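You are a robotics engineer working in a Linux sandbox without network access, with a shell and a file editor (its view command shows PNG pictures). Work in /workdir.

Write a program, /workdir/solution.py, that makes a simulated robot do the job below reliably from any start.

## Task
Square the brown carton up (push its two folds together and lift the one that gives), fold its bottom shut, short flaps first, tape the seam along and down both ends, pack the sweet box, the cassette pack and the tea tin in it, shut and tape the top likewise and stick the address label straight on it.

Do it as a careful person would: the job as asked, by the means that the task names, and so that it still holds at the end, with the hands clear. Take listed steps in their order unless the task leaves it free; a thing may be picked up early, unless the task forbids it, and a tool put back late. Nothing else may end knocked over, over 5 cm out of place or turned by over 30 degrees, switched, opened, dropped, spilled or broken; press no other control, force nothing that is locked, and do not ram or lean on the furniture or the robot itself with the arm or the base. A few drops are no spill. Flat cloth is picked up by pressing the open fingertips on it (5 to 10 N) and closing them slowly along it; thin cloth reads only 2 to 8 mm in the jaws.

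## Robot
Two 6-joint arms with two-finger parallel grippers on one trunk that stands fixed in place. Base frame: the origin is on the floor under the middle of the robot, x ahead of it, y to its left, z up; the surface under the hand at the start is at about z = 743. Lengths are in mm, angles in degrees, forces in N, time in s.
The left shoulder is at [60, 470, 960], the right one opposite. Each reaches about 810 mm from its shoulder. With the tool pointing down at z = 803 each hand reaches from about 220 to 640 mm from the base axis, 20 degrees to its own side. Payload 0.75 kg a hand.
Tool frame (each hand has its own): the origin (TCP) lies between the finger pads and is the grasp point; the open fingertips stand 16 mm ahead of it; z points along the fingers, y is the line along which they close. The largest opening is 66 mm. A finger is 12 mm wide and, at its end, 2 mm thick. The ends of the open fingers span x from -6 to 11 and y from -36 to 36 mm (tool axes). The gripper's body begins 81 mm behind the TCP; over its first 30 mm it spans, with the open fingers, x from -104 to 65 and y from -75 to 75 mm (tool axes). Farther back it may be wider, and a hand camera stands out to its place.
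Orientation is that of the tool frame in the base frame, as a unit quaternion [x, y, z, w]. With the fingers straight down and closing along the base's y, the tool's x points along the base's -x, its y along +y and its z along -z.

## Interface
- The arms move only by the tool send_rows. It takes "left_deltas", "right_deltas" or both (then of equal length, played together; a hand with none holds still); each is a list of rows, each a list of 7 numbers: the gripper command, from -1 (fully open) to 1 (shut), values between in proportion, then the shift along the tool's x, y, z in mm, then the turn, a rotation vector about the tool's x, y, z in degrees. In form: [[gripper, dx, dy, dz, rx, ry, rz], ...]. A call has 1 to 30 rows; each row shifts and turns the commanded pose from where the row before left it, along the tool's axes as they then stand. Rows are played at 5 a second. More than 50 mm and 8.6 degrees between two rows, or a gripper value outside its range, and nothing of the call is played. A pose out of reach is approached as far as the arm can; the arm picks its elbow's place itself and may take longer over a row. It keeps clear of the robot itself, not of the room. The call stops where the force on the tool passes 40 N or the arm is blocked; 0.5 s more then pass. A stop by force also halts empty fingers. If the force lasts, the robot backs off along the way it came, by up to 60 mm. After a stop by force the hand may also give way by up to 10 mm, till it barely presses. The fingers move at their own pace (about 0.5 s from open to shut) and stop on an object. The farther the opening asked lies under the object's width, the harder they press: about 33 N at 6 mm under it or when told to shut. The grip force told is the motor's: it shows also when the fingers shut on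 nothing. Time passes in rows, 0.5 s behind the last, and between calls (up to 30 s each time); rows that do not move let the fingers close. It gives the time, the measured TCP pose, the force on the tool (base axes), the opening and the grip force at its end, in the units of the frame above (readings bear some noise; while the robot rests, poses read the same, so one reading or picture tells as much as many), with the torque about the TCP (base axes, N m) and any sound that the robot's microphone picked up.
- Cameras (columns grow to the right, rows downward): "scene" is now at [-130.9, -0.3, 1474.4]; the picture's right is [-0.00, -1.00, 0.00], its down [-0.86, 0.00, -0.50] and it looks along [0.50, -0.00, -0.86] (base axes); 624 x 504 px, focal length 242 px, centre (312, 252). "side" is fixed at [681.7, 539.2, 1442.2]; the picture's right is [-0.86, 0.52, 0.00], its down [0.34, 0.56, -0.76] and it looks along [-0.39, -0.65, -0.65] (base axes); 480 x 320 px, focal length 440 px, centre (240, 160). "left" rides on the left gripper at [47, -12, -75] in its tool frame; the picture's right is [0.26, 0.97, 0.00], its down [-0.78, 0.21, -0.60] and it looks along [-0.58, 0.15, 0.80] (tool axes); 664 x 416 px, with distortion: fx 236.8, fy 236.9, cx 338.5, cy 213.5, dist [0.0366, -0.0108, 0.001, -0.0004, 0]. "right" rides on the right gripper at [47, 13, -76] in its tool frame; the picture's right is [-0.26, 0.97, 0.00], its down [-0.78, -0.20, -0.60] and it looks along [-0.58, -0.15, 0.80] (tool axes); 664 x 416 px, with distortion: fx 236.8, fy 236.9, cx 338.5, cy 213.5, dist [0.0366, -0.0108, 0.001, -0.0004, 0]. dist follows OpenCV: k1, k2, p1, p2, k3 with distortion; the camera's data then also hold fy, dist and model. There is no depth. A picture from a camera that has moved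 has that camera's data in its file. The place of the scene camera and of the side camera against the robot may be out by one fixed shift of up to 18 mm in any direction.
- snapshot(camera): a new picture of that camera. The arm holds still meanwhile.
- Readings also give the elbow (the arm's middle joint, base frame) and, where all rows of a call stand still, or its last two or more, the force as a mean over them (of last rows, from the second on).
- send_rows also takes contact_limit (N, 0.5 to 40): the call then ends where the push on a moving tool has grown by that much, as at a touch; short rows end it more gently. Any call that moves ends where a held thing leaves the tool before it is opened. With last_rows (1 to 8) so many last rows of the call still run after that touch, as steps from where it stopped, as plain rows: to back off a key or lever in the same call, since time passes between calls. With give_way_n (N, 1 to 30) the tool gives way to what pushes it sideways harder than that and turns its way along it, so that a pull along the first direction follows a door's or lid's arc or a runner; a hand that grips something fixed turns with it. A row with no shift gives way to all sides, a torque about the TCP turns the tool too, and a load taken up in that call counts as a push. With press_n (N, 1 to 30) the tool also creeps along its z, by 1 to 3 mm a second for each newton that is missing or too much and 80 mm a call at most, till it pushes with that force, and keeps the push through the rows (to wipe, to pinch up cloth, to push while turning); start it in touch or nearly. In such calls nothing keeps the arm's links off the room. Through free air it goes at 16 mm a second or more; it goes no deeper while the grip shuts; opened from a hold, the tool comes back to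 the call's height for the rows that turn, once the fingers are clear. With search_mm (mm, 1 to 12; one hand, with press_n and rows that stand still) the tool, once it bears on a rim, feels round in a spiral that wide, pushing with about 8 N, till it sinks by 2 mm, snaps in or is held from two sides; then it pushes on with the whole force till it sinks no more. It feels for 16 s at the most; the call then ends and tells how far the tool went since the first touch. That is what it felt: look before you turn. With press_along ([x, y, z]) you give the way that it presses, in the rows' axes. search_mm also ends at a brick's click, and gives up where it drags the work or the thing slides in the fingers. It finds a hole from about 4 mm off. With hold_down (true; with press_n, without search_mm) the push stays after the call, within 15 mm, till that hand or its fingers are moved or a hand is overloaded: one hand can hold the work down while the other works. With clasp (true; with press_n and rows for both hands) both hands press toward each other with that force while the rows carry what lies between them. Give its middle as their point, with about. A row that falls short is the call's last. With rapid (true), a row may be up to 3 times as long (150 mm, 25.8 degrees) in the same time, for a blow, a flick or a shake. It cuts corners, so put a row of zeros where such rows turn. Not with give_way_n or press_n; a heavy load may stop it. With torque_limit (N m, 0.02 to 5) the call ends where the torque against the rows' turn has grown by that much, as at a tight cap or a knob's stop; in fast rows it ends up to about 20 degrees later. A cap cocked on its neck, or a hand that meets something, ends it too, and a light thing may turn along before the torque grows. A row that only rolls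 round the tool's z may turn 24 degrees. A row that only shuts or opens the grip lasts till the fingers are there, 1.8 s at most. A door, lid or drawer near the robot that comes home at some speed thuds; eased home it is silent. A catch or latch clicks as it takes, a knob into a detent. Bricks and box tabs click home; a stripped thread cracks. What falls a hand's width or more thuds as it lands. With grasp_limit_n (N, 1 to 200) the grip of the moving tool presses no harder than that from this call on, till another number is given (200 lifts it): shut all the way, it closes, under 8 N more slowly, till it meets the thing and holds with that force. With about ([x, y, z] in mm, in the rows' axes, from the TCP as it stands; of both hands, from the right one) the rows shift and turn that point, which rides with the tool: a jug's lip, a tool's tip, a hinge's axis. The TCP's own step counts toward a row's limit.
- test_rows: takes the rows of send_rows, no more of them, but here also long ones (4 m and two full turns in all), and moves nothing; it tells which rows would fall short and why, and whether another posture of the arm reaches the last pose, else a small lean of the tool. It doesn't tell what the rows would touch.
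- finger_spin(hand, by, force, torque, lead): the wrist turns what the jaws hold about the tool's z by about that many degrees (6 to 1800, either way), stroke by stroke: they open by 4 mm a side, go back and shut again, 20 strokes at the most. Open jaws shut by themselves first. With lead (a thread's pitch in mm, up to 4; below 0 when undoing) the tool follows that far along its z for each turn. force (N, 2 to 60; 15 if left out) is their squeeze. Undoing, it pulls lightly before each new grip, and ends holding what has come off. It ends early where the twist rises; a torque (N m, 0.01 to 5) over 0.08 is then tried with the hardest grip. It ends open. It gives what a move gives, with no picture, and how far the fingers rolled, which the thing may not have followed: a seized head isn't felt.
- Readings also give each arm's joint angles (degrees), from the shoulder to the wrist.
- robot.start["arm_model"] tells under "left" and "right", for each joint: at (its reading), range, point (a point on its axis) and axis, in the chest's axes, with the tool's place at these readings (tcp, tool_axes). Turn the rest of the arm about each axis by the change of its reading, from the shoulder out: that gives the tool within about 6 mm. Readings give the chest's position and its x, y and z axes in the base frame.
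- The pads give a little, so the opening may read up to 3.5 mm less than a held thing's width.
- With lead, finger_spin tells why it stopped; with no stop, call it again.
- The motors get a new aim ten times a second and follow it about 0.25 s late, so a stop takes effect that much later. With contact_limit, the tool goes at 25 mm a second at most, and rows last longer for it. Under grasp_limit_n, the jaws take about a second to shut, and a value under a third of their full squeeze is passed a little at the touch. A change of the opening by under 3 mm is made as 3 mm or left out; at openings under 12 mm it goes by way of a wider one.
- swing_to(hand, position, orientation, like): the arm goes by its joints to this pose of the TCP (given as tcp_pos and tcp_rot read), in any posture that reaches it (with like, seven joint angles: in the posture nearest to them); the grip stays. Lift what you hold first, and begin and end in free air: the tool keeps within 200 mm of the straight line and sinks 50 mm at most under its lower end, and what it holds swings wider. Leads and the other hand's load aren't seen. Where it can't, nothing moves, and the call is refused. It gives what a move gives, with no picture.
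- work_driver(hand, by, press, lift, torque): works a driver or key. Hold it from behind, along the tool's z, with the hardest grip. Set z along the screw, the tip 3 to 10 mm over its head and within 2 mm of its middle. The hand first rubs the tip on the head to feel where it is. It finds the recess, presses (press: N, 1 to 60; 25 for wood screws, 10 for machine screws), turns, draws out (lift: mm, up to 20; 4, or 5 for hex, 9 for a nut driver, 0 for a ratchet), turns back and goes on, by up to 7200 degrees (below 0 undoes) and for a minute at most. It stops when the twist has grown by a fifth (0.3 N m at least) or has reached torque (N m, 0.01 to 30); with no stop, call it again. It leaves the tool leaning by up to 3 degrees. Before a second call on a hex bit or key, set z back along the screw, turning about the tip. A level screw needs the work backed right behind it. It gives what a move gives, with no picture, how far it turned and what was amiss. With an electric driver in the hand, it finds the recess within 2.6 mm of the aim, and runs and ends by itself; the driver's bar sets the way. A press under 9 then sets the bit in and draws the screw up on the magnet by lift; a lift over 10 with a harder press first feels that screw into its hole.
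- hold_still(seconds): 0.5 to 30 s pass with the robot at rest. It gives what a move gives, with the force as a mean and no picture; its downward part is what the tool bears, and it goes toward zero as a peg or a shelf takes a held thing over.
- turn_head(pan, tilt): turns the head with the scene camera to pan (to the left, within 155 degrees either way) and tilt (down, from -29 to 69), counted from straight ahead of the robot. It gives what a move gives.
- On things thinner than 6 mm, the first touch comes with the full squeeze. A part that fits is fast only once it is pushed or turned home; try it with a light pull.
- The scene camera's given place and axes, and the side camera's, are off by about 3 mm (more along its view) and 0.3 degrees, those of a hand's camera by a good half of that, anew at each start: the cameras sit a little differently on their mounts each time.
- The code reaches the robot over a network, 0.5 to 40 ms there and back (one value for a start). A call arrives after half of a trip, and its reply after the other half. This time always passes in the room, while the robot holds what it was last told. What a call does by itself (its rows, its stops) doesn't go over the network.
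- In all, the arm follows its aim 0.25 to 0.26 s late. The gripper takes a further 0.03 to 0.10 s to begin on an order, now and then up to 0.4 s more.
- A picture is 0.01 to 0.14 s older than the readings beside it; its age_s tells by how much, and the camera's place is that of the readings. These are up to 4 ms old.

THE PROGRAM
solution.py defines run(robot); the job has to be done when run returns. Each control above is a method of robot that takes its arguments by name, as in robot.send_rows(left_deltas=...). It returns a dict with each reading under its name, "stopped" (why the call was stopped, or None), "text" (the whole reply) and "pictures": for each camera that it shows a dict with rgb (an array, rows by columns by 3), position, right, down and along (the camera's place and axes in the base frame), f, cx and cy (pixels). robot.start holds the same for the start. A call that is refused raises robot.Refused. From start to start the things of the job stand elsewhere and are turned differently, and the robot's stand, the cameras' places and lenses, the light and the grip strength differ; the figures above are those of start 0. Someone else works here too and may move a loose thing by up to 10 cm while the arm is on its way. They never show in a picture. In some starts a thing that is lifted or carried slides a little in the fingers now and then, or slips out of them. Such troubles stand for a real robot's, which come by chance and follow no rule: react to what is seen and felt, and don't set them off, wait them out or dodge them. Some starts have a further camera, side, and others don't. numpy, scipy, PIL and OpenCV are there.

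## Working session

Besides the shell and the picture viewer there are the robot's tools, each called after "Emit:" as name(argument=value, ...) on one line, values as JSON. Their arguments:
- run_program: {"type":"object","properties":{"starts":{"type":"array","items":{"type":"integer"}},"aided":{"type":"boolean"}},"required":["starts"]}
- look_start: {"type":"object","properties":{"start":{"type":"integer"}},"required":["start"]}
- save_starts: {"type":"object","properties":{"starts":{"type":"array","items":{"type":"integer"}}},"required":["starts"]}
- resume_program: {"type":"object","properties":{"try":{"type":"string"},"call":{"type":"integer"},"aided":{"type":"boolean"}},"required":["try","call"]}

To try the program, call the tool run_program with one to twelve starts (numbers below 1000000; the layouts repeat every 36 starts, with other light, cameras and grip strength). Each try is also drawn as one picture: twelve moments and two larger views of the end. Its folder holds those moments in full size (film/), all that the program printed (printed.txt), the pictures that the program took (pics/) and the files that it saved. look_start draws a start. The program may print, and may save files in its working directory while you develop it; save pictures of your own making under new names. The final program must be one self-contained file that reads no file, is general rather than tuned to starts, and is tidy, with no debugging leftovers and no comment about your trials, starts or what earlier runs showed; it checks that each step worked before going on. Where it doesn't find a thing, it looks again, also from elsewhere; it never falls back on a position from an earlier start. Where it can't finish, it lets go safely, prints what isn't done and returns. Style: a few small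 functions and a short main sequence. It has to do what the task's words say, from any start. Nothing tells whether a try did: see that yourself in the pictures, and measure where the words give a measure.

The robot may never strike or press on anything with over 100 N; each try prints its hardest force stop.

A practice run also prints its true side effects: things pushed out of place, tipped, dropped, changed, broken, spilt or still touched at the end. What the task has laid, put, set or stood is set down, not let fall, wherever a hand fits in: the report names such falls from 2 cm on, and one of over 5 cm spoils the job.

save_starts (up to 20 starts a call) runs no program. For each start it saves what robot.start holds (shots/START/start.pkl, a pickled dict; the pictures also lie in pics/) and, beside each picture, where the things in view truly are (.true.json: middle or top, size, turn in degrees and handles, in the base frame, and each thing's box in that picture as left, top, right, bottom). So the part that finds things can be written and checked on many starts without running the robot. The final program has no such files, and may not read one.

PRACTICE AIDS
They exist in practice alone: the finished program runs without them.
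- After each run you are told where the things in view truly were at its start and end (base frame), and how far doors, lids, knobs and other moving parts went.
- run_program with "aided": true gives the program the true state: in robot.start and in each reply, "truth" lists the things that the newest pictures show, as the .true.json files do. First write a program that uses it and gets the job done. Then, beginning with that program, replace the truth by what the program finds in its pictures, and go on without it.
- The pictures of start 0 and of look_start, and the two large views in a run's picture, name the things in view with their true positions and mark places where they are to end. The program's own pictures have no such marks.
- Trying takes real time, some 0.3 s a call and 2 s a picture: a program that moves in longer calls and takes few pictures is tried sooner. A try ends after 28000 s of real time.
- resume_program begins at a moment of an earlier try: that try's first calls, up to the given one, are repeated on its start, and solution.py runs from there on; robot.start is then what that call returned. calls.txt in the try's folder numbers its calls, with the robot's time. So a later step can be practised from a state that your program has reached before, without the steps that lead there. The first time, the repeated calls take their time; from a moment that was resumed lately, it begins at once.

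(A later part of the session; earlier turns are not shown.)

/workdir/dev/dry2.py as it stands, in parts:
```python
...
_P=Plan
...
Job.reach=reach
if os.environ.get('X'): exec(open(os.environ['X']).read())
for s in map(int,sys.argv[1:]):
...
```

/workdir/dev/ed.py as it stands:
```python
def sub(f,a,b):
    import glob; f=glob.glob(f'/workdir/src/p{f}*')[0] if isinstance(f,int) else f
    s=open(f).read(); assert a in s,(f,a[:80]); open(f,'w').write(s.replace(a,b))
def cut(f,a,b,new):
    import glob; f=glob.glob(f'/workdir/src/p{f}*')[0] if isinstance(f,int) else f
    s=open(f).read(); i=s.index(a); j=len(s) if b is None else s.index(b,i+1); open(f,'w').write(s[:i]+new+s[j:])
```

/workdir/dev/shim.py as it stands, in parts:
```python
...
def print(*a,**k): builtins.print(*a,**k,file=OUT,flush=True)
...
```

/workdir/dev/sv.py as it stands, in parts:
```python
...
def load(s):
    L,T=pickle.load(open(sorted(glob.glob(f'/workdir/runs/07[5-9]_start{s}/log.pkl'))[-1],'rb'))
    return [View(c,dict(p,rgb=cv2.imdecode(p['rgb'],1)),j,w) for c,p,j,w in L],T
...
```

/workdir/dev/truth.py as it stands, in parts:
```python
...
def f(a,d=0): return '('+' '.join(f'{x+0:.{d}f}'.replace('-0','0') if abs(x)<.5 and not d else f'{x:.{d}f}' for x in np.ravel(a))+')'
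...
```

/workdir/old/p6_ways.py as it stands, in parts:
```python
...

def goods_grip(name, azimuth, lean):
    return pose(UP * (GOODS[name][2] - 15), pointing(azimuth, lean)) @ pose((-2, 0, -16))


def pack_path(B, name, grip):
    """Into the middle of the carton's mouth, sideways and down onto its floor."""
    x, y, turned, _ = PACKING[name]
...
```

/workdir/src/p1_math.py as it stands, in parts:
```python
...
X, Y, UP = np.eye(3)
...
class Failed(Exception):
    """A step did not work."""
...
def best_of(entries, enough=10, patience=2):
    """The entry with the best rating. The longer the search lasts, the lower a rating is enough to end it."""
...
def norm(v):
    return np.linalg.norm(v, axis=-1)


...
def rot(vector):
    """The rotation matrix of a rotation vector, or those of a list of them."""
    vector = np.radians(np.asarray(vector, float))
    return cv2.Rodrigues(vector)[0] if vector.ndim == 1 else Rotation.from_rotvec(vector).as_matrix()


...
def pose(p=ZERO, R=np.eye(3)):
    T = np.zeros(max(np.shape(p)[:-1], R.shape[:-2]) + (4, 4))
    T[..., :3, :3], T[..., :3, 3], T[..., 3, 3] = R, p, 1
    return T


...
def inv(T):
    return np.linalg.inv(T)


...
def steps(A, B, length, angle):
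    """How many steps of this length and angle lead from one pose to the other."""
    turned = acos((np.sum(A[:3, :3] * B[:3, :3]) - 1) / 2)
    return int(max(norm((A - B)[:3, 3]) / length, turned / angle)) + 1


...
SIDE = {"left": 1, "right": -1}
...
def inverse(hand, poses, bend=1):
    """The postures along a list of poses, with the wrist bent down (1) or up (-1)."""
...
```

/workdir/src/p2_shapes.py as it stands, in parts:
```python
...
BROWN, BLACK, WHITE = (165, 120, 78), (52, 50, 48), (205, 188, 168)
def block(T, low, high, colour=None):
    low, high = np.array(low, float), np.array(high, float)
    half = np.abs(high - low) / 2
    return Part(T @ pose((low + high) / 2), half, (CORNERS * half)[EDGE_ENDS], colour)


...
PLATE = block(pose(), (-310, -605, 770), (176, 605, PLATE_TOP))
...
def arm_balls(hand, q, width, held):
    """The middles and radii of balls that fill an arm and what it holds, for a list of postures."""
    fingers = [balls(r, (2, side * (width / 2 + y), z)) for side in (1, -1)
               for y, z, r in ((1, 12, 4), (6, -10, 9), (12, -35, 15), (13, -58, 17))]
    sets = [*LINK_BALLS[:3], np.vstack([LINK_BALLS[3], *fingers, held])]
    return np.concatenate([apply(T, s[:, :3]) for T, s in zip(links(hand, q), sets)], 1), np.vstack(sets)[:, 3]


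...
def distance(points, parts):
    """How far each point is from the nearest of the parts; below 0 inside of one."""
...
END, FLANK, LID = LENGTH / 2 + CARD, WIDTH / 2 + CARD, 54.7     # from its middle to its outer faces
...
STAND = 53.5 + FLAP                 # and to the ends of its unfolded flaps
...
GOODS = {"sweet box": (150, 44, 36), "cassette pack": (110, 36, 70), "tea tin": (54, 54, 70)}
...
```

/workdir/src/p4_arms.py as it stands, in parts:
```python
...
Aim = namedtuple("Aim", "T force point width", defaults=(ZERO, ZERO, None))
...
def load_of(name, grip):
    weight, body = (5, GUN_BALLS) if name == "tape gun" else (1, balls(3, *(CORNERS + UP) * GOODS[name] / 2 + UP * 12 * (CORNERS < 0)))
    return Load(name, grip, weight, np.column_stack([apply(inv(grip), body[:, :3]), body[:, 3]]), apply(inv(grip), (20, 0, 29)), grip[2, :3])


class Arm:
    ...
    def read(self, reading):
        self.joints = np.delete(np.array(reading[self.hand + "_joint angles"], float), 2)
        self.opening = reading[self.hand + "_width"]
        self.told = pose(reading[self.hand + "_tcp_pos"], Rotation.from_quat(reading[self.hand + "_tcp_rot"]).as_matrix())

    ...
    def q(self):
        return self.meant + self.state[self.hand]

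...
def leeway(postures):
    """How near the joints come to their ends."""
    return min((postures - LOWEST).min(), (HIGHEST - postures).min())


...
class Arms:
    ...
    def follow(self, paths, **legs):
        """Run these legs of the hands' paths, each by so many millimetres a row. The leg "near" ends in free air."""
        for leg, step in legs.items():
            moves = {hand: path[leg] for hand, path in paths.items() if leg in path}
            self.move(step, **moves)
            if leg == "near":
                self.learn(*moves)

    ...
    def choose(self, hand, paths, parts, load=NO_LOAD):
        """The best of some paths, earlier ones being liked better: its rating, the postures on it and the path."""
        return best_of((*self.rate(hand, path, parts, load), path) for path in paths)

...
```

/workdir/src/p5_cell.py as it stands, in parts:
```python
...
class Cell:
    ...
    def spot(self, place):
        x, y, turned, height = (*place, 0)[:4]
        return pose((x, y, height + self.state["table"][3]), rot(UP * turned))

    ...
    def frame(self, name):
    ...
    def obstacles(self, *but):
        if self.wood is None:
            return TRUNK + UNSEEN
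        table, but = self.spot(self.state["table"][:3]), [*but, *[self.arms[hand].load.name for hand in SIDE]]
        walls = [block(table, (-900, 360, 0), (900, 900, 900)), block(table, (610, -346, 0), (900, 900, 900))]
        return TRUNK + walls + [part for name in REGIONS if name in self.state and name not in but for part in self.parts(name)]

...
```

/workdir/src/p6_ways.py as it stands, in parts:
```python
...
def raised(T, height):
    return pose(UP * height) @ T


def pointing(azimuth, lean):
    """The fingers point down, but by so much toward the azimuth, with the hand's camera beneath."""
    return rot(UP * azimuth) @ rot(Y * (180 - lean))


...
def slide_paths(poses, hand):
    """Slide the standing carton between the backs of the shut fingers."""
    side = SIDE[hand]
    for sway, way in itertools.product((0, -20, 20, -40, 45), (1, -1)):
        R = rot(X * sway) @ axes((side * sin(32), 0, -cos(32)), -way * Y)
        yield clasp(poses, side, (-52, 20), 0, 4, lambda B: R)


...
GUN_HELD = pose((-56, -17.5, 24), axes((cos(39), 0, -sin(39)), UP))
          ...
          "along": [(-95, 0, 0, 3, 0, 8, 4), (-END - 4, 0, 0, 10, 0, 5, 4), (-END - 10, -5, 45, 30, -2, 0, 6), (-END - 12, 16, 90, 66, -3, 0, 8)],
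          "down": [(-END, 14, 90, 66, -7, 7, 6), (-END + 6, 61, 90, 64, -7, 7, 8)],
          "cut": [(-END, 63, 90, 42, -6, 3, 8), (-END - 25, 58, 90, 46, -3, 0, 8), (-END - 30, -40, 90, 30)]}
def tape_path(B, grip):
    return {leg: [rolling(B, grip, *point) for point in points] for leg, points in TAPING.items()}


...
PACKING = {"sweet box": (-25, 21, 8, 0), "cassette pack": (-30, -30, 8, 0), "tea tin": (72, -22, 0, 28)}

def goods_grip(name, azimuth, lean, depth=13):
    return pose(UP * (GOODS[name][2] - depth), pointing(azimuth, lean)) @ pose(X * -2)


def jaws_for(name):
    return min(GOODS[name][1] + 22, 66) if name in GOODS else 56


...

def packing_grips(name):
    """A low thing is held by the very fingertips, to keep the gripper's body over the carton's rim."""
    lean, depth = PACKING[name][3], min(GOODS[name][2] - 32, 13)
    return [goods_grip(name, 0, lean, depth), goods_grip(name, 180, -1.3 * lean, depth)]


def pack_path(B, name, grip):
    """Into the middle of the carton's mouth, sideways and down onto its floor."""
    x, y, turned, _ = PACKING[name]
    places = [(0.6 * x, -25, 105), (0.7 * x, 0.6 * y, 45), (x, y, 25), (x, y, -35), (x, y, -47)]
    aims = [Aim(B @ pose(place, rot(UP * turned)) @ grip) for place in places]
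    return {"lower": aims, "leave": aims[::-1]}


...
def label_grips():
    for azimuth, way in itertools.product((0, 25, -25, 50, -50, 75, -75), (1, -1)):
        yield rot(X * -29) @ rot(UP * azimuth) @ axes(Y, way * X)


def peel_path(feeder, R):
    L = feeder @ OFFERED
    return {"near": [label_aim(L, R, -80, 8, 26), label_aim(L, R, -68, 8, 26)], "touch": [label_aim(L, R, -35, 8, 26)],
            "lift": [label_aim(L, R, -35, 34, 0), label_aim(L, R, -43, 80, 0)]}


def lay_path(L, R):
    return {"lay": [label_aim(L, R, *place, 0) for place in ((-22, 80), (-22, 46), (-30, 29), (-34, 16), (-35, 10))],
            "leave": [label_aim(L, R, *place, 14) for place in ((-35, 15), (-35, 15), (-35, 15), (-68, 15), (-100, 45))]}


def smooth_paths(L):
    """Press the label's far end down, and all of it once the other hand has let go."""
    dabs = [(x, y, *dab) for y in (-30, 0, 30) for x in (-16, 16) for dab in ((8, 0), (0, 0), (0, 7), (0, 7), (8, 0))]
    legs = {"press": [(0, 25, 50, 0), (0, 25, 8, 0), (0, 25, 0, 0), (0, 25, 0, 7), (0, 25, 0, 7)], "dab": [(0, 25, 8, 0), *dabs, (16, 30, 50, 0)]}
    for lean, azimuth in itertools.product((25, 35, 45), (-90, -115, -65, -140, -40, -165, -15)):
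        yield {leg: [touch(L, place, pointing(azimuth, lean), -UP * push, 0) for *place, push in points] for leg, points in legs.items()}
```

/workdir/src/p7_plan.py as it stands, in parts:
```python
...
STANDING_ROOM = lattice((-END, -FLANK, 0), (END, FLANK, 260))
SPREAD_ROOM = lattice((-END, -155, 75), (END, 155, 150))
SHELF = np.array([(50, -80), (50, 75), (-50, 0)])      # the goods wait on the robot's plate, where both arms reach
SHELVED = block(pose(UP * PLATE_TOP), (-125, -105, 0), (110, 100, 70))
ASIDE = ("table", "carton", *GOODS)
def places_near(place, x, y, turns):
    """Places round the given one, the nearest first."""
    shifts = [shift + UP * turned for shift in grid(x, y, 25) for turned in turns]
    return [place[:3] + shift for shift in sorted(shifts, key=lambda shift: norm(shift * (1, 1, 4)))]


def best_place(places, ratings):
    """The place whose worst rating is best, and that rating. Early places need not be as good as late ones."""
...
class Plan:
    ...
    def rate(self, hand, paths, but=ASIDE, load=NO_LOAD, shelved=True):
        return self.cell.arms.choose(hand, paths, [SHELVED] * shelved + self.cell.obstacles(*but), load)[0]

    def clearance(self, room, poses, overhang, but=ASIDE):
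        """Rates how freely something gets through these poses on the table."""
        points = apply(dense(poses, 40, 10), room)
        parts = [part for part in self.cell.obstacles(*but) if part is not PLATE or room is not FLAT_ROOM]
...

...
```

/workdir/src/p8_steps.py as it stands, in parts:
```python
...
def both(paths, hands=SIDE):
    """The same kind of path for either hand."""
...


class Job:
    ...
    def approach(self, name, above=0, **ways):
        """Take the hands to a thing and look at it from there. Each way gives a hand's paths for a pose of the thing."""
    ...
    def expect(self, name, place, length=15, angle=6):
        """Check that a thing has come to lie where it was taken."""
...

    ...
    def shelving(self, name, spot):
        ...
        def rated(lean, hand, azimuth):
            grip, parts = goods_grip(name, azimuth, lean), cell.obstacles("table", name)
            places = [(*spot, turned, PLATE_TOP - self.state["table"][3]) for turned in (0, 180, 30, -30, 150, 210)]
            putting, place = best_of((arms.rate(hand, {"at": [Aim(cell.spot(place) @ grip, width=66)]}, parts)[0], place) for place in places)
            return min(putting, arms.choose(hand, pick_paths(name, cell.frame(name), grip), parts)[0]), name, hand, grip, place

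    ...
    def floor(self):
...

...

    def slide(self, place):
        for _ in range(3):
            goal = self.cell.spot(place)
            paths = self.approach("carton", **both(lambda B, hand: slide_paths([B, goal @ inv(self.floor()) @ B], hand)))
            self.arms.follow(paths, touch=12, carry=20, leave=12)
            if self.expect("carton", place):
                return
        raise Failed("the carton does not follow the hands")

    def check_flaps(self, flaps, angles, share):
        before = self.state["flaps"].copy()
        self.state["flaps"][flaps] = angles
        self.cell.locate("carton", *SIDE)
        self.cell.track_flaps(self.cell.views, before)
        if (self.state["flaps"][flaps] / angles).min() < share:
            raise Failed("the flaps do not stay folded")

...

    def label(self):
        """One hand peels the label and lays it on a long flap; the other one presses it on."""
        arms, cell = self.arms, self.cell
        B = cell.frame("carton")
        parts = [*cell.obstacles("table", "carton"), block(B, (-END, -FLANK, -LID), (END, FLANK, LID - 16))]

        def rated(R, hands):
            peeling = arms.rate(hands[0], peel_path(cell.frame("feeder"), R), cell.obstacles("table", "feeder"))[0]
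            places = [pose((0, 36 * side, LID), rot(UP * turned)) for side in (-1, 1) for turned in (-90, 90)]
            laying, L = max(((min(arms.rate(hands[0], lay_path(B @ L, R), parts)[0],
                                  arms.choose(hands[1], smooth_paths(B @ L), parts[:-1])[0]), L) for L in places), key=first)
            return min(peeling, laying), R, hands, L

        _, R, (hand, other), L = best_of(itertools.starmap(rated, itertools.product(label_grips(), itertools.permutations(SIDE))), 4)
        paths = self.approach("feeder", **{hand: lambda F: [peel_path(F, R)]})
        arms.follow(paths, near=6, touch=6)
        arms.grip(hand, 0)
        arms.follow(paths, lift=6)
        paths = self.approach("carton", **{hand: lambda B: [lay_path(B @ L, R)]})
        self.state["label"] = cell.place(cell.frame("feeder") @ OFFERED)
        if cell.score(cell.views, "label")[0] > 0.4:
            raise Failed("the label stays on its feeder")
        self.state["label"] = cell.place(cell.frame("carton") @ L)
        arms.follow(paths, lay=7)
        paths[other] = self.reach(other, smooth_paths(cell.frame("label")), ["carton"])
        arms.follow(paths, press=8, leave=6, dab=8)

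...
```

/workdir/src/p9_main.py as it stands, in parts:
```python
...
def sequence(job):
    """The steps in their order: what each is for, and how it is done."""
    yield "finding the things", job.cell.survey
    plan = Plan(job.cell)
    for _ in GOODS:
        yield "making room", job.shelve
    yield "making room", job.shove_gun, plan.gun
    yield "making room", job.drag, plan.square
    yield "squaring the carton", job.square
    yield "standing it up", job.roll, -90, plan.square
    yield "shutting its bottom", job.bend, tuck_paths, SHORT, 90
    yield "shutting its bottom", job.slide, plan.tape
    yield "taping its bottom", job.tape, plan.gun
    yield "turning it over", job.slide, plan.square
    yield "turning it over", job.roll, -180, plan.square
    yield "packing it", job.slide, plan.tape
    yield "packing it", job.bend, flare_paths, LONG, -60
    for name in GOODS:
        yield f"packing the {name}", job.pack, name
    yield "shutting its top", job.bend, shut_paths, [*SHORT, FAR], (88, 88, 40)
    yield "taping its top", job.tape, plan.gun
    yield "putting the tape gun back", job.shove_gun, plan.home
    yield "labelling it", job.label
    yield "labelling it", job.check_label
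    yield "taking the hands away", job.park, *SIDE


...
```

```bash
cd /workdir && python3 - <<'E'
import sys; sys.path.insert(0,'dev')
from ed import *
cut(6,"def goods_grip(","def jaws_for",'''def goods_grip(name, azimuth, lean):
    """A low thing is held by the very fingertips, to keep the gripper's body high."""
    return pose(UP * max(GOODS[name][2] - 13, 32), pointing(azimuth, lean)) @ pose(X * -2)


''')
cut(6,"def packing_grips(","def pack_path",'''def packing_grips(name):
    lean = PACKING[name][3]
    return [goods_grip(name, 0, lean), goods_grip(name, 180, -1.3 * lean)]


''')
sub(8,'''            putting, place = best_of((arms.rate(hand, {"at": [Aim(cell.spot(place) @ grip, width=66)]}, parts)[0], place) for place in places)
''','''            aims = [Aim(raised(cell.spot(place), 12) @ grip, width=66) for place in places]
            putting, place = best_of((arms.rate(hand, {"at": [aim]}, parts, load_of(name, grip))[0], place) for aim, place in zip(aims, places))
''')
sub(7,"SHELF = np.array([(50, -80), (50, 75), (-50, 0)])","SHELF = np.array([(55, -85), (55, 80), (-50, 0)])")
cut(8,"    def slide(self","    def check_flaps",'''    def slide(self, place):
        goal = self.cell.spot(place)
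        if steps(self.floor(), goal, 12, 5) > 1:
            paths = self.approach("carton", **both(lambda B, hand: slide_paths([B, goal @ inv(self.floor()) @ B], hand)))
            self.arms.follow(paths, touch=12, carry=20, leave=12)
            if not self.expect("carton", place, 12, 5):
                raise Failed("the carton does not follow the hands")

''')
cut(8,"    def label(self","        paths = self.approach(\"feeder\"",'''    def label(self, plan):
        """One hand peels the label and lays it on a long flap; the other one presses it on."""
        arms, cell = self.arms, self.cell
        _, R, (hand, other), L = plan.labelling(cell.frame("carton"))
''')
open('src/p7_plan.py','a').write('''
    def labelling(self, B):
        """The best way to label the carton at B: its rating, the grip, the hands that lay and press, and the label's pose on it."""
        arms, parts = self.cell.arms, self.cell.obstacles("table", "carton")
        box, low_box = (block(B, (-END, -FLANK, -LID), (END, FLANK, top)) for top in (LID, LID - 16))
        places = [pose((0, 36 * side, LID), rot(UP * turned)) for side in (-1, 1) for turned in (-90, 90)]

        def rated(R, hands):
            peeling = arms.rate(hands[0], peel_path(self.cell.frame("feeder"), R), [box, *self.cell.obstacles(*ASIDE, "feeder")])[0]
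            laying, L = max(((arms.rate(hands[0], lay_path(B @ L, R), [low_box, *parts])[0], L) for L in places), key=first)
            pressing = arms.choose(hands[1], smooth_paths(B @ L), parts)[0] if min(peeling, laying) > -6 else -6
            return min(peeling, laying, pressing), R, hands, L

        return best_of(itertools.starmap(rated, itertools.product(label_grips(), itertools.permutations(SIDE))), 4)

    def label_ratings(self, place):
        start, F = self.cell.spot(self.cell.state["carton"]), self.cell.spot(place)
        if steps(start, F, 1, 1) > 1:
            yield self.clearance(STANDING_ROOM, [start, F], 10)
            yield min(self.rate(hand, slide_paths([raised(start, LID), raised(F, LID)], hand)) for hand in SIDE)
        yield 3 * self.labelling(raised(F, LID))[0]

    def label_place(self):
        return best_place(places_near(self.cell.state["carton"], 50, 225, [0])[::2], self.label_ratings)[1]
''')
sub(9,'''    yield "labelling it", job.label
''','''    yield "labelling it", job.slide, plan.label_place()
    yield "labelling it", job.label, plan
''')
sub('dev/dry2.py',"if os.environ.get('X')","_lp=_P.label_place\ndef lp(P):\n    p=_lp(P); d=p-P.cell.state['carton'][:3]\n    if norm(d)>1: notes.append('lab'+f(d))\n    return p\n_P.label_place=lp\nif os.environ.get('X')")
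E
FRESH=1 timeout 575 ./dall
```

```text
0 ok (5 6 6) 15
1 ok (11 5 5) lab(0 -50 0) 15
2 ok (11 6 8) 7
3 ok (11 3 -2) slide/l:-2 18
4 ok (11 6 5) 14
5 ok (11 6 1) 21
6 ok (10 6 1) 24
7 ok (10 6 4) 7
8 ok (6 6 -0) tape/r:-0 20
9 ok (11 -2 -1) tape/l:-1 15
11 ok (11 4 6) 8
12 ok (8 6 2) shelve/r:-5 shelve/r:-3 10
13 ok (6 6 6) 7
14 ok (11 4 -0) tape/r:-0 16
15 ok (11 6 -4) lab(0 -50 0) 20
16 ok (6 6 6) 7
17 ok (11 6 3) 9
18 ok (4 5 5) 11
19 ok (11 6 5) 8
20 ok (7 6 7) 7
21 ok (11 -5 -3) square/l:-4 roll/l:-0 tape/r:-0 lab(50 0 0) 25
22 ok (3 6 2) 8
23 ok (11 5 0) shelve/r:-3 22
24 ok (10 6 3) 8
25 ok (3 6 7) 11
26 ok (11 6 4) 9
27 ok (11 2 4) lab(0 -50 0) 16
28 ok (11 6 2) 8
29 ok (11 6 6) 7
30 ok (11 6 2) 7
31 ok (11 3 -2) 20
32 ok (11 2 8) 7
33 ok (11 6 2) 9
34 ok (11 6 -0) tape/r:-0 lab(0 -50 0) 18
35 ok (6 6 5) 7
```

```bash
cd /workdir && cat > /tmp/t5.py <<'E'
exec(open('/workdir/dev/sv.py').read())
for s,place in ((5,(410,-110,-40)),(8,(410,-135,-50)),(14,(410,-135,-40))):
    C=cell(s); S=pickle.load(open(f'/workdir/dev/st/L{s}.pkl','rb')); C.state.update(S); C.wood=BROWN; ld=load_of('tape gun',GUN_HELD); print(s,S['table'][3].round())
    for h in (STAND,LID):
        p=tape_path(raised(C.spot(place),h),GUN_HELD); T=np.array([a.T for k in('along','down','cut') for a in p[k]][3:]); q=inverse('right',T,1); m,r=arm_balls('right',q,20,ld.balls); d=distance(m,[PLATE]+[SHELVED]*(h==STAND))-r
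        print(' q2',f(q[:,1]),'q3',f(q[:,2]),'lee',f([leeway(x) for x in q]),'d',f(d.min(1)),d.argmin(1),'low',f((m[...,2]-r).min(1)-S['table'][3]))
E
OMP_NUM_THREADS=1 timeout 100 python3 /tmp/t5.py
```

```text
5 733.0
 q2 (32 31 33 18 23 12) q3 (80 83 87 91 85 71) lee (20 20 22 31 27 36) d (52 52 13 89 82 152) [27 27 27 27 27 57] low (162 176 129 121 120 211)
 q2 (39 38 41 24 28 12) q3 (84 87 89 97 91 85) lee (20 20 22 31 27 36) d (47 48 8 83 61 102) [27 27 27 27 55 57] low (88 102 55 46 46 137)
8 731.0
 q2 (41 39 41 24 30 18) q3 (64 68 73 81 73 62) lee (24 24 24 33 30 34) d (50 50 13 92 81 163) [27 27 27 27 27 57] low (162 176 129 121 120 211)
 q2 (47 46 48 30 35 18) q3 (68 72 75 87 79 77) lee (18 19 17 33 30 37) d (45 46 6 81 76 119) [27 27 27 27 27 57] low (88 102 55 46 46 137)
14 731.0
 q2 (28 27 29 14 18 7) q3 (88 91 95 98 92 78) lee (19 20 21 31 26 36) d (50 50 11 87 80 150) [27 27 27 27 27 57] low (162 176 129 121 120 211)
 q2 (35 34 38 20 24 7) q3 (91 94 96 104 98 92) lee (19 20 21 31 26 36) d (45 46 6 81 60 101) [27 27 27 27 55 57] low (88 102 55 46 46 137)
```

```bash
cd /workdir && python3 - <<'E'
import sys; sys.path.insert(0,'dev')
from ed import *
sub(6,"(-END + 6, 61, 90, 64, -7, 7, 8)","(-END + 5, 61, 90, 59, -7, 7, 8)")
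E
OMP_NUM_THREADS=1 timeout 100 python3 /tmp/t5.py | head -3; cp -r src bak/src093; ./mk TRUTH=0 MAXF=6
```

```text
5 733.0
 q2 (32 31 29 18 23 12) q3 (80 83 88 91 85 71) lee (20 20 23 31 27 36) d (52 52 31 89 82 152) [27 27 27 27 27 57] low (162 176 128 121 120 211)
 q2 (39 38 37 24 28 12) q3 (84 87 91 97 91 85) lee (20 20 23 31 27 36) d (47 48 27 83 61 102) [27 27 27 27 55 57] low (88 102 54 46 46 137)
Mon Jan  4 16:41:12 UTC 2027
```

Emit:
run_program(starts=[0,24,12,15], aided=true)

```text
start 0: the program ran to its end; ended at 724 s after 314 calls; force stops 0; side effects: pc tea is still touched; pc sweet is still touched; pc tapes is still touched; picture: runs/093_start0/film.png
truly, at the start (base frame, mm): brown carton middle [287.0, -198.0, 744.0], turned -100.0 degrees; sweet box middle [368.0, -5.0, 761.0], turned -19.0 degrees; brown carton inside top [241.0, -189.0, 821.0], turned -100.0 degrees; cassette pack middle [385.0, 96.0, 778.0], turned -13.0 degrees; tea tin middle [399.0, 199.0, 778.0], turned 161.0 degrees; address label middle [524.0, -9.0, 818.0], turned -82.0 degrees; brown carton front top flap middle [377.0, -214.0, 744.0], turned to 0.0 degrees (shut 90.0, open 0.0); brown carton left top flap middle [380.0, -179.0, 751.0], turned to 0.0 degrees (shut 90.0, open 0.0); brown carton back top flap middle [350.0, -361.0, 754.0], turned to 0.0 degrees (shut 90.0, open 0.0); brown carton left wall middle [294.0, -163.0, 751.0], turned to 2.0 degrees (shut 90.0, open 0.0); brown carton back wall middle [260.0, -345.0, 754.0], turned to 178.0 degrees (shut 90.0, open 0.0); label feeder middle [562.0, -3.0, 780.0], turned -82.0 degrees; brown carton left bottom flap middle [208.0, -147.0, 751.0], turned to 0.0 degrees (shut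 90.0, open 0.0); brown carton front bottom flap middle [198.0, -181.0, 744.0], turned to 0.0 degrees (shut 90.0, open 0.0); brown carton back bottom flap middle [171.0, -329.0, 754.0], turned to 0.0 degrees (shut 90.0, open 0.0); brown carton leaflet middle [665.0, -411.0, 875.0], turned -97.0 degrees
truly, at the end (base frame, mm): brown carton middle [334.0, -147.0, 744.0], turned -90.0 degrees; sweet box middle [-46.0, 0.0, 851.0], turned 180.0 degrees; brown carton inside top [287.0, -147.0, 821.0], turned -90.0 degrees; cassette pack middle [61.0, -84.0, 868.0], turned 0.0 degrees; tea tin middle [58.0, 77.0, 868.0], turned 159.0 degrees; address label middle [524.0, -9.0, 818.0], turned -82.0 degrees; red tape gun middle [365.0, -627.0, 772.0], turned 3.0 degrees; brown carton back wall middle [335.0, -294.0, 778.0], turned to 168.7 degrees (shut 90.0, open 0.0); brown carton back bottom flap middle [243.0, -294.0, 778.0], turned to -0.0 degrees (shut 90.0, open 0.0); brown carton right top flap middle [422.0, -330.0, 759.0], turned to -0.0 degrees (shut 90.0, open 0.0); brown carton back top flap middle [426.0, -294.0, 778.0], turned to 0.0 degrees (shut 90.0, open 0.0); brown carton leaflet middle [665.0, -411.0, 875.0], turned -97.0 degrees
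truly, parts that move: brown carton front top flap turns from 90 (shut) to 0 (open) degrees: 0 at the start, 0 to 0.1 on the way, 0.1 at the end; brown carton left top flap turns from 90 (shut) to 0 (open) degrees: 0 at the start, 0 to 0 on the way, 0 at the end; brown carton back top flap turns from 90 (shut) to 0 (open) degrees: 0 at the start, 0 to 0 on the way, 0 at the end; brown carton left wall turns from 90 (shut) to 0 (open) degrees: 2 at the start, 2 to 87.8 on the way, 11.3 at the end; brown carton back wall turns from 90 (shut) to 0 (open) degrees: 178 at the start, 92.2 to 178 on the way, 168.7 at the end; brown carton left bottom flap turns from 90 (shut) to 0 (open) degrees: 0 at the start, 0 to 0 on the way, 0 at the end; brown carton front bottom flap turns from 90 (shut) to 0 (open) degrees: 0 at the start, 0 to 0.3 on the way, 0.3 at the end; brown carton back bottom flap turns from 90 (shut) to 0 (open) degrees: 0 at the start, 0 to 0 on the way, -0 at the end

start 24: the program ran to its end; ended at 1087 s after 479 calls; force stops 0; side effects: none; picture: runs/093_start24/film.png
truly, at the start (base frame, mm): brown carton middle [422.0, -131.0, 740.0], turned -92.0 degrees; sweet box middle [373.0, 61.0, 756.0], turned 0.0 degrees; brown carton inside top [375.0, -129.0, 816.0], turned -92.0 degrees; cassette pack middle [364.0, 234.0, 773.0], turned 50.0 degrees; tea tin middle [560.0, 238.0, 773.0], turned -143.0 degrees; address label middle [552.0, 111.0, 813.0], turned -92.0 degrees; brown carton left bottom flap middle [336.0, -93.0, 746.0], turned to 0.0 degrees (shut 90.0, open 0.0); brown carton front bottom flap middle [331.0, -128.0, 740.0], turned to 0.0 degrees (shut 90.0, open 0.0); brown carton left wall middle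 [423.0, -95.0, 746.0], turned to 2.0 degrees (shut 90.0, open 0.0); brown carton back bottom flap middle [326.0, -278.0, 749.0], turned to 0.0 degrees (shut 90.0, open 0.0); brown carton left top flap middle [510.0, -98.0, 746.0], turned to 0.0 degrees (shut 90.0, open 0.0); brown carton back wall middle [417.0, -280.0, 749.0], turned to 178.0 degrees (shut 90.0, open 0.0); brown carton front top flap middle [513.0, -133.0, 740.0], turned to 0.0 degrees (shut 90.0, open 0.0); brown carton right bottom flap middle [329.0, -313.0, 742.0], turned to -0.0 degrees (shut 90.0, open 0.0); brown carton back top flap middle [509.0, -283.0, 749.0], turned to 0.0 degrees (shut 90.0, open 0.0); label feeder middle [590.0, 110.0, 775.0], turned -92.0 degrees
truly, at the end (base frame, mm): brown carton middle [452.0, -67.0, 793.0], turned -43.0 degrees; address label middle [426.0, -100.0, 848.0], turned -133.0 degrees; red tape gun middle [425.0, -521.0, 767.0], turned 8.0 degrees; brown carton back top flap middle [375.0, -152.0, 846.0], turned to 90.2 degrees (shut 90.0, open 0.0); brown carton back wall middle [349.0, -180.0, 793.0], turned to 90.5 degrees (shut 90.0, open 0.0); brown carton right top flap middle [454.0, -174.0, 842.0], turned to 90.0 degrees (shut 90.0, open 0.0); brown carton right wall middle [483.0, -199.0, 793.0], turned to 89.5 degrees (shut 90.0, open 0.0)
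truly, parts that move: brown carton left bottom flap turns from 90 (shut) to 0 (open) degrees: 0 at the start, 0 to 157 on the way, 89.7 at the end; brown carton front bottom flap turns from 90 (shut) to 0 (open) degrees: 0 at the start, 0 to 90.4 on the way, 90 at the end; brown carton left wall turns from 90 (shut) to 0 (open) degrees: 2 at the start, 2 to 135 on the way, 89.5 at the end; brown carton back bottom flap turns from 90 (shut) to 0 (open) degrees: 0 at the start, 0 to 90.4 on the way, 90 at the end; brown carton left top flap turns from 90 (shut) to 0 (open) degrees: 0 at the start, 0 to 109.5 on the way, 90 at the end; brown carton back wall turns from 90 (shut) to 0 (open) degrees: 178 at the start, 45 to 178 on the way, 90.5 at the end; brown carton front top flap turns from 90 (shut) to 0 (open) degrees: 0 at the start, -96.7 to 90.3 on the way, 90.3 at the end; brown carton right bottom flap turns from 90 (shut) to 0 (open) degrees: -0 at the start, -0 to 154 on the way, 89.7 at the end

start 12: the program ran to its end; ended at 260 s after 106 calls; force stops 0; side effects: pc tapes is still touched; picture: runs/093_start12/film.png
truly, at the start (base frame, mm): brown carton middle [492.0, -234.0, 738.0], turned -96.0 degrees; sweet box middle [455.0, 33.0, 754.0], turned 91.0 degrees; brown carton inside top [445.0, -229.0, 815.0], turned -96.0 degrees; cassette pack middle [317.0, 76.0, 771.0], turned 38.0 degrees; tea tin middle [453.0, 212.0, 771.0], turned 169.0 degrees; address label middle [543.0, 39.0, 811.0], turned -96.0 degrees; brown carton left bottom flap middle [409.0, -189.0, 744.0], turned to 0.0 degrees (shut 90.0, open 0.0); brown carton front bottom flap middle [401.0, -224.0, 738.0], turned to 0.0 degrees (shut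 90.0, open 0.0); brown carton left wall middle [496.0, -199.0, 744.0], turned to 2.0 degrees (shut 90.0, open 0.0); brown carton back bottom flap middle [385.0, -373.0, 747.0], turned to 0.0 degrees (shut 90.0, open 0.0); brown carton back wall middle [476.0, -383.0, 747.0], turned to 178.0 degrees (shut 90.0, open 0.0); label feeder middle [581.0, 34.0, 774.0], turned -96.0 degrees; brown carton left top flap middle [583.0, -208.0, 744.0], turned to 0.0 degrees (shut 90.0, open 0.0); brown carton front top flap middle [583.0, -244.0, 738.0], turned to 0.0 degrees (shut 90.0, open 0.0); brown carton back top flap middle [567.0, -393.0, 747.0], turned to 0.0 degrees (shut 90.0, open 0.0); brown carton leaflet middle [745.0, -317.0, 869.0], turned -97.0 degrees
truly, at the end (base frame, mm): sweet box middle [455.0, 32.0, 754.0], turned 91.0 degrees; brown carton inside top [445.0, -229.0, 815.0], turned -96.0 degrees; cassette pack middle [60.0, -83.0, 868.0], turned 180.0 degrees; tea tin middle [181.0, 38.0, 72.0], turned -154.0 degrees; address label middle [543.0, 39.0, 811.0], turned -96.0 degrees; brown carton left bottom flap middle [409.0, -189.0, 744.0], turned to 0.0 degrees (shut 90.0, open 0.0); brown carton front bottom flap middle [401.0, -224.0, 738.0], turned to 0.0 degrees (shut 90.0, open 0.0); brown carton back bottom flap middle [385.0, -373.0, 747.0], turned to 0.0 degrees (shut 90.0, open 0.0); brown carton left wall middle [496.0, -199.0, 744.0], turned to 2.0 degrees (shut 90.0, open 0.0); brown carton back wall middle [476.0, -383.0, 747.0], turned to 178.0 degrees (shut 90.0, open 0.0); brown carton left top flap middle [583.0, -208.0, 744.0], turned to 0.0 degrees (shut 90.0, open 0.0); brown carton front top flap middle [583.0, -244.0, 738.0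], turned to 0.0 degrees (shut 90.0, open 0.0); brown carton back top flap middle [567.0, -393.0, 747.0], turned to 0.0 degrees (shut 90.0, open 0.0); label feeder middle [581.0, 34.0, 774.0], turned -96.0 degrees
truly, parts that move: brown carton left bottom flap turns from 90 (shut) to 0 (open) degrees: 0 at the start, 0 to 0 on the way, 0 at the end; brown carton front bottom flap turns from 90 (shut) to 0 (open) degrees: 0 at the start, 0 to 0 on the way, 0 at the end; brown carton left wall turns from 90 (shut) to 0 (open) degrees: 2 at the start, 2 to 2 on the way, 2 at the end; brown carton back bottom flap turns from 90 (shut) to 0 (open) degrees: 0 at the start, 0 to 0 on the way, 0 at the end; brown carton back wall turns from 90 (shut) to 0 (open) degrees: 178 at the start, 178 to 178 on the way, 178 at the end; brown carton left top flap turns from 90 (shut) to 0 (open) degrees: 0 at the start, 0 to 0 on the way, 0 at the end; brown carton front top flap turns from 90 (shut) to 0 (open) degrees: 0 at the start, 0 to 0 on the way, 0 at the end; brown carton back top flap turns from 90 (shut) to 0 (open) degrees: 0 at the start, 0 to 0 on the way, 0 at the end

start 15: the program ran to its end; ended at 618 s after 293 calls; force stops 0; side effects: pc sweet is still touched; pc tapes is still touched; picture: runs/093_start15/film.png
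truly, at the start (base frame, mm): brown carton middle [369.0, -318.0, 734.0], turned -101.0 degrees; sweet box middle [319.0, -130.0, 750.0], turned 11.0 degrees; brown carton inside top [323.0, -309.0, 811.0], turned -101.0 degrees; cassette pack middle [336.0, 0.0, 767.0], turned -149.0 degrees; tea tin middle [465.0, 123.0, 767.0], turned 87.0 degrees; address label middle [536.0, -101.0, 807.0], turned -101.0 degrees; brown carton back wall middle [341.0, -466.0, 743.0], turned to 178.0 degrees (shut 90.0, open 0.0); brown carton left wall middle [376.0, -284.0, 740.0], turned to 2.0 degrees (shut 90.0, open 0.0); brown carton back top flap middle [431.0, -483.0, 743.0], turned to 0.0 degrees (shut 90.0, open 0.0); brown carton front top flap middle [459.0, -336.0, 734.0], turned to 0.0 degrees (shut 90.0, open 0.0); brown carton left top flap middle [462.0, -300.0, 740.0], turned to 0.0 degrees (shut 90.0, open 0.0); brown carton back bottom flap middle [251.0, -448.0, 743.0], turned to 0.0 degrees (shut 90.0, open 0.0); brown carton front bottom flap middle [280.0, -301.0, 734.0], turned to 0.0 degrees (shut 90.0, open 0.0); brown carton left bottom flap middle [290.0, -267.0, 740.0], turned to 0.0 degrees (shut 90.0, open 0.0); brown carton leaflet middle [684.0, -475.0, 865.0], turned -101.0 degrees; red tape gun middle [309.0, -705.0, 761.0], turned -1.0 degrees
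truly, at the end (base frame, mm): brown carton middle [323.0, -181.0, 861.0], turned -45.0 degrees; sweet box middle [56.0, 80.0, 851.0], turned -180.0 degrees; brown carton inside top [377.0, -127.0, 908.0], turned -45.0 degrees; cassette pack middle [55.0, -83.0, 868.0], turned 0.0 degrees; tea tin middle [411.0, 175.0, 767.0], turned 85.0 degrees; address label middle [536.0, -101.0, 807.0], turned -101.0 degrees; brown carton front bottom flap middle [323.0, -181.0, 953.0], turned to 0.0 degrees (shut 90.0, open 0.0); red tape gun middle [309.0, -705.0, 761.0], turned -1.0 degrees; brown carton right bottom flap middle [427.0, -178.0, 911.0], turned to 89.3 degrees (shut 90.0, open 0.0); brown carton right wall middle [455.0, -204.0, 861.0], turned to 91.8 degrees (shut 90.0, open 0.0); brown carton front top flap middle [323.0, -181.0, 770.0], turned to 0.5 degrees (shut 90.0, open 0.0); brown carton right top flap middle [454.0, -203.0, 774.0], turned to 1.4 degrees (shut 90.0, open 0.0)
truly, parts that move: brown carton back wall turns from 90 (shut) to 0 (open) degrees: 178 at the start, 45 to 178 on the way, 88.2 at the end; brown carton left wall turns from 90 (shut) to 0 (open) degrees: 2 at the start, 2 to 135 on the way, 91.8 at the end; brown carton back top flap turns from 90 (shut) to 0 (open) degrees: 0 at the start, -0.3 to 1 on the way, 0.4 at the end; brown carton front top flap turns from 90 (shut) to 0 (open) degrees: 0 at the start, 0 to 0.5 on the way, 0.5 at the end; brown carton left top flap turns from 90 (shut) to 0 (open) degrees: 0 at the start, 0 to 0.2 on the way, 0.2 at the end; brown carton back bottom flap turns from 90 (shut) to 0 (open) degrees: 0 at the start, 0 to 0 on the way, 0 at the end; brown carton front bottom flap turns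 from 90 (shut) to 0 (open) degrees: 0 at the start, 0 to 0 on the way, 0 at the end; brown carton left bottom flap turns from 90 (shut) to 0 (open) degrees: 0 at the start, 0 to 155.8 on the way, 88.1 at the end
```

```bash
cd /workdir && W=900 ./outs
```

```text
== 093_start0
0:survey@1  dz (-1.7)
 plan g7(367 -627 3) s5(330 -155 -90) t6(385 -185 -40)
1:shelve@53 2:shelve@70 3:shelve@86 4:shove_gun@103 5:drag@117 6:square@142 [o19 cart moved 40]   o19 carto (33) (0 0 0 0) (334 -150 -89) err (58) (0 0 0 0) (-35 1 -1 0) 
7:roll@161 [o20 cart moved 165]   o20 carto (15) (0 0 0 0) (334 -149 -90) err (84) (0 0 0 0) (26 -152 -2 0) 
FAILED the right arm finds no free way roll approach reach
FAILED the right arm finds no free way roll approach reach
[o21 cart moved 83]   o21 carto (13) (0 0 0 0) (334 -147 -90) err (89) (0 0 0 0) (-56 -152 1 0) 
  o22 carto (13) (0 0 0 0) (334 -147 -90) err (89) (0 0 0 0) (-54 -151 0 0) 
   truth misfit (65)
  o23 carto (11) (0 0 0 0) (335 -221 -93) err (88) (7 0 5 0) (15 71 -4 0) 
8:bend@211    truth misfit (66)
[o24 cart moved 80]   o24 carto (11) (0 0 0 0) (330 -220 -97) err (78) (20 0 4 0) (-61 76 7 0) 
   truth misfit (66)
  o25 carto (11) (0 0 0 0) (330 -220 -97) err (75) (27 0 3 0) (-59 76 9 0) 
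   truth misfit (66)
  o26 carto (11) (0 90 0 0) (330 -220 -97) err (77) (29 0 4 90) (-58 79 7 0) 
9:slide@230    truth misfit (66)
  o27 carto (11) (0 86 0 0) (330 -220 -97) err (76) (27 0 2 94) (-65 76 8 0) 
   truth misfit (66)
  o28 carto (11) (0 86 0 0) (330 -220 -97) err (78) (27 0 -2 94) (55 35 57 0) the carton is not where it should be
FAILED the carton is not where it should be slide expect locate
  o29 sought carto (266 -145 -90 0) False [334.0, -147.0, 744.0] -90.0 0
   truth misfit (66)
  o30 carto (11) (0 0 0 0) (334 -220 -94) err (79) (26 86 0 94) (-68 75 4 0) 
   truth misfit (67)
  o31 carto (11) (0 0 0 0) (326 -220 -99) err (78) (30 86 -3 94) (59 35 59 0) the carton is not where it should be
FAILED the carton is not where it should be slide expect locate
  o32 sought carto (267 -145 -89 0) False [334.0, -147.0, 744.0] -90.0 0
   truth misfit (66)
  o33 carto (11) (0 0 0 0) (334 -220 -94) err (79) (29 86 0 94) (-68 75 4 0) 
   truth misfit (67)
  o34 carto (11) (0 0 0 0) (326 -220 -99) err (82) (32 86 -2 94) (59 35 59 0) the carton is not where it should be
FAILED the carton is not where it should be slide expect locate
  o35 sought carto (267 -138 -89 0) False [334.0, -147.0, 744.0] -90.0 0
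   truth misfit (66)
  o36 carto (11) (0 0 0 0) (334 -220 -94) err (81) (31 86 2 94) (-65 80 5 0) 
   truth misfit (67)
  o37 carto (11) (0 0 0 0) (326 -220 -99) err (79) (30 86 -1 94) (59 35 59 0) the carton is not where it should be
FAILED the carton is not where it should be slide expect locate
Not done: shutting its bottom, and all that follows it (the carton is not where it should be).
cpu 285 t 723.5
== 093_start12
0:survey@1  dz (-0.4)
 plan g7(417 -588 -7) s6(355 -105 -82) t6(410 -160 -40)
1:shelve@53 2:shelve@70 [79 thud]    !! 79 stopped in row 5 (left hand): the held thing left the tool; the commanded pose is now [-3.3, 2.7, -1.0] [0.1, 0.8, 0.1]
FAILED the tea tin is not where it should be shelve put reach
[81 thud]   o6 sought tea t (453 213 0 0) True [181.0, 38.0, 72.0] -154.0 89
Not done: making room, and all that follows it (the tea tin is not to be found).
cpu 131 t 260.0
== 093_start15
0:survey@1  dz (-0.7) tape(5 -1 0)
 plan g11(314 -831 -1) s5(330 -130 -90) t-4(385 -110 -40)
1:shelve@53 [o4 cass moved 33]   o4 casse (58 -85 180) err (30 -1 0 0) 
2:shelve@70 [o5 cass moved 28]   o7 held casse slid (0 0 12) err (0 3 1) 3:shelve@88 4:shove_gun@105   o12 tape  the tape gun is not where it should be
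FAILED the tape gun is not where it should be shove_gun locate locate
  o13 sought tape  (314 -705 -1 0) False [309.0, -705.0, 761.0] -1.0 0
5:drag@119   o18 carto (2) (0 0 0 0) (329 -128 -90) err (0) (0 0 0 0) (19 3 0 0) 
6:square@163 7:roll@182 8:bend@198    !! 207 stopped in row 21 (left hand): the held thing left the tool; the commanded pose is no [-0.7, 2.5, 0.1] [-0.6, -0.5, 5.5]
9:slide@213 FAILED the carton does not follow the hands slide
FAILED the carton does not follow the hands slide
FAILED the carton does not follow the hands slide
FAILED the carton does not follow the hands slide
Not done: shutting its bottom, and all that follows it (the carton does not follow the hands).
cpu 198 t 617.7
== 093_start24
0:survey@1  dz (0.9) tea (0 -4 0) tape(-7 -3 0) feed(0 -5 0) cart(1 -5 -1) leaf(-3 -7 0)
 plan g9(417 -525 8) s6(355 -130 -90) t7(410 -110 -40)
1:shelve@51 2:shelve@68 3:shelve@85 4:shove_gun@100 5:drag@102 6:square@113 7:roll@133 8:bend@149 9:slide@162 10:tape@175   o27 held tape  slid (-8 2 6) err (8 -6 -4) [212 rip, rip] [213 rip, rip] [215 rip, rip, rip, rip] [217 rip, rip] [218 snap]   o28 held tape  slid (-4 -1 1) err (-7 8 -3) 11:slide@237 12:roll@250 13:slide@270 14:bend@288 15:pack@299 16:pack@318 17:pack@339   o49 held tea t slid (-5 -1 -1) err (-5 -7 6) 18:bend@357 19:tape@375   o58 held tape  slid (-2 0 2) err (10 -7 -4) [416 rip, snap, rip, rip] [417 rip, rip] [419 rip, rip, rip, rip] [421 rip, rip, snap, rip] [422 snap]   o59 held tape  slid (1 2 0) err (-4 8 -4) 20:shove_gun@440 21:slide@442 22:label@442 23:check_label@463 24:park@472 cpu 203 t 1087.1
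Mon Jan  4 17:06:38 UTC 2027
```

```bash
cd /workdir; cat dev/t_show.py; OMP_NUM_THREADS=1 timeout 100 python3 dev/t_show.py 093_15/4 093_15/12 093_15/18 093_0/19
```

```text
exec(open('/workdir/dev/ev.py').read())
ims=[]
for i in sys.argv[1:]:
    o,C,V=obs(i); n=o['name']; sc=C.track(V,n); print(i,f(sc,2),*map(f,errs(C,o).values())); P=C.parts(n)
    c=V[0].project(C.state,C.frame(n)[:3,3]); ims.append(show(V[0],C.state,P,2.4,(max(c[0]-83,0),c[1]-52,c[0]+83,c[1]+52))); ims+=[show(v,C.state,P,.6) for v in V[1:]]; ims+=[ims[-1]*0]*(3-len(V))
sheet(ims,3)
093_15/4 (0.44) (30 -1 -0 0)
093_15/12 (0.00)
093_15/18 (0.43) (0) (0 0 0 0) (-0 -2 0 0)
093_0/19 (0.35) (59) (-0 0 0 0) (-58 2 -0 0)
```

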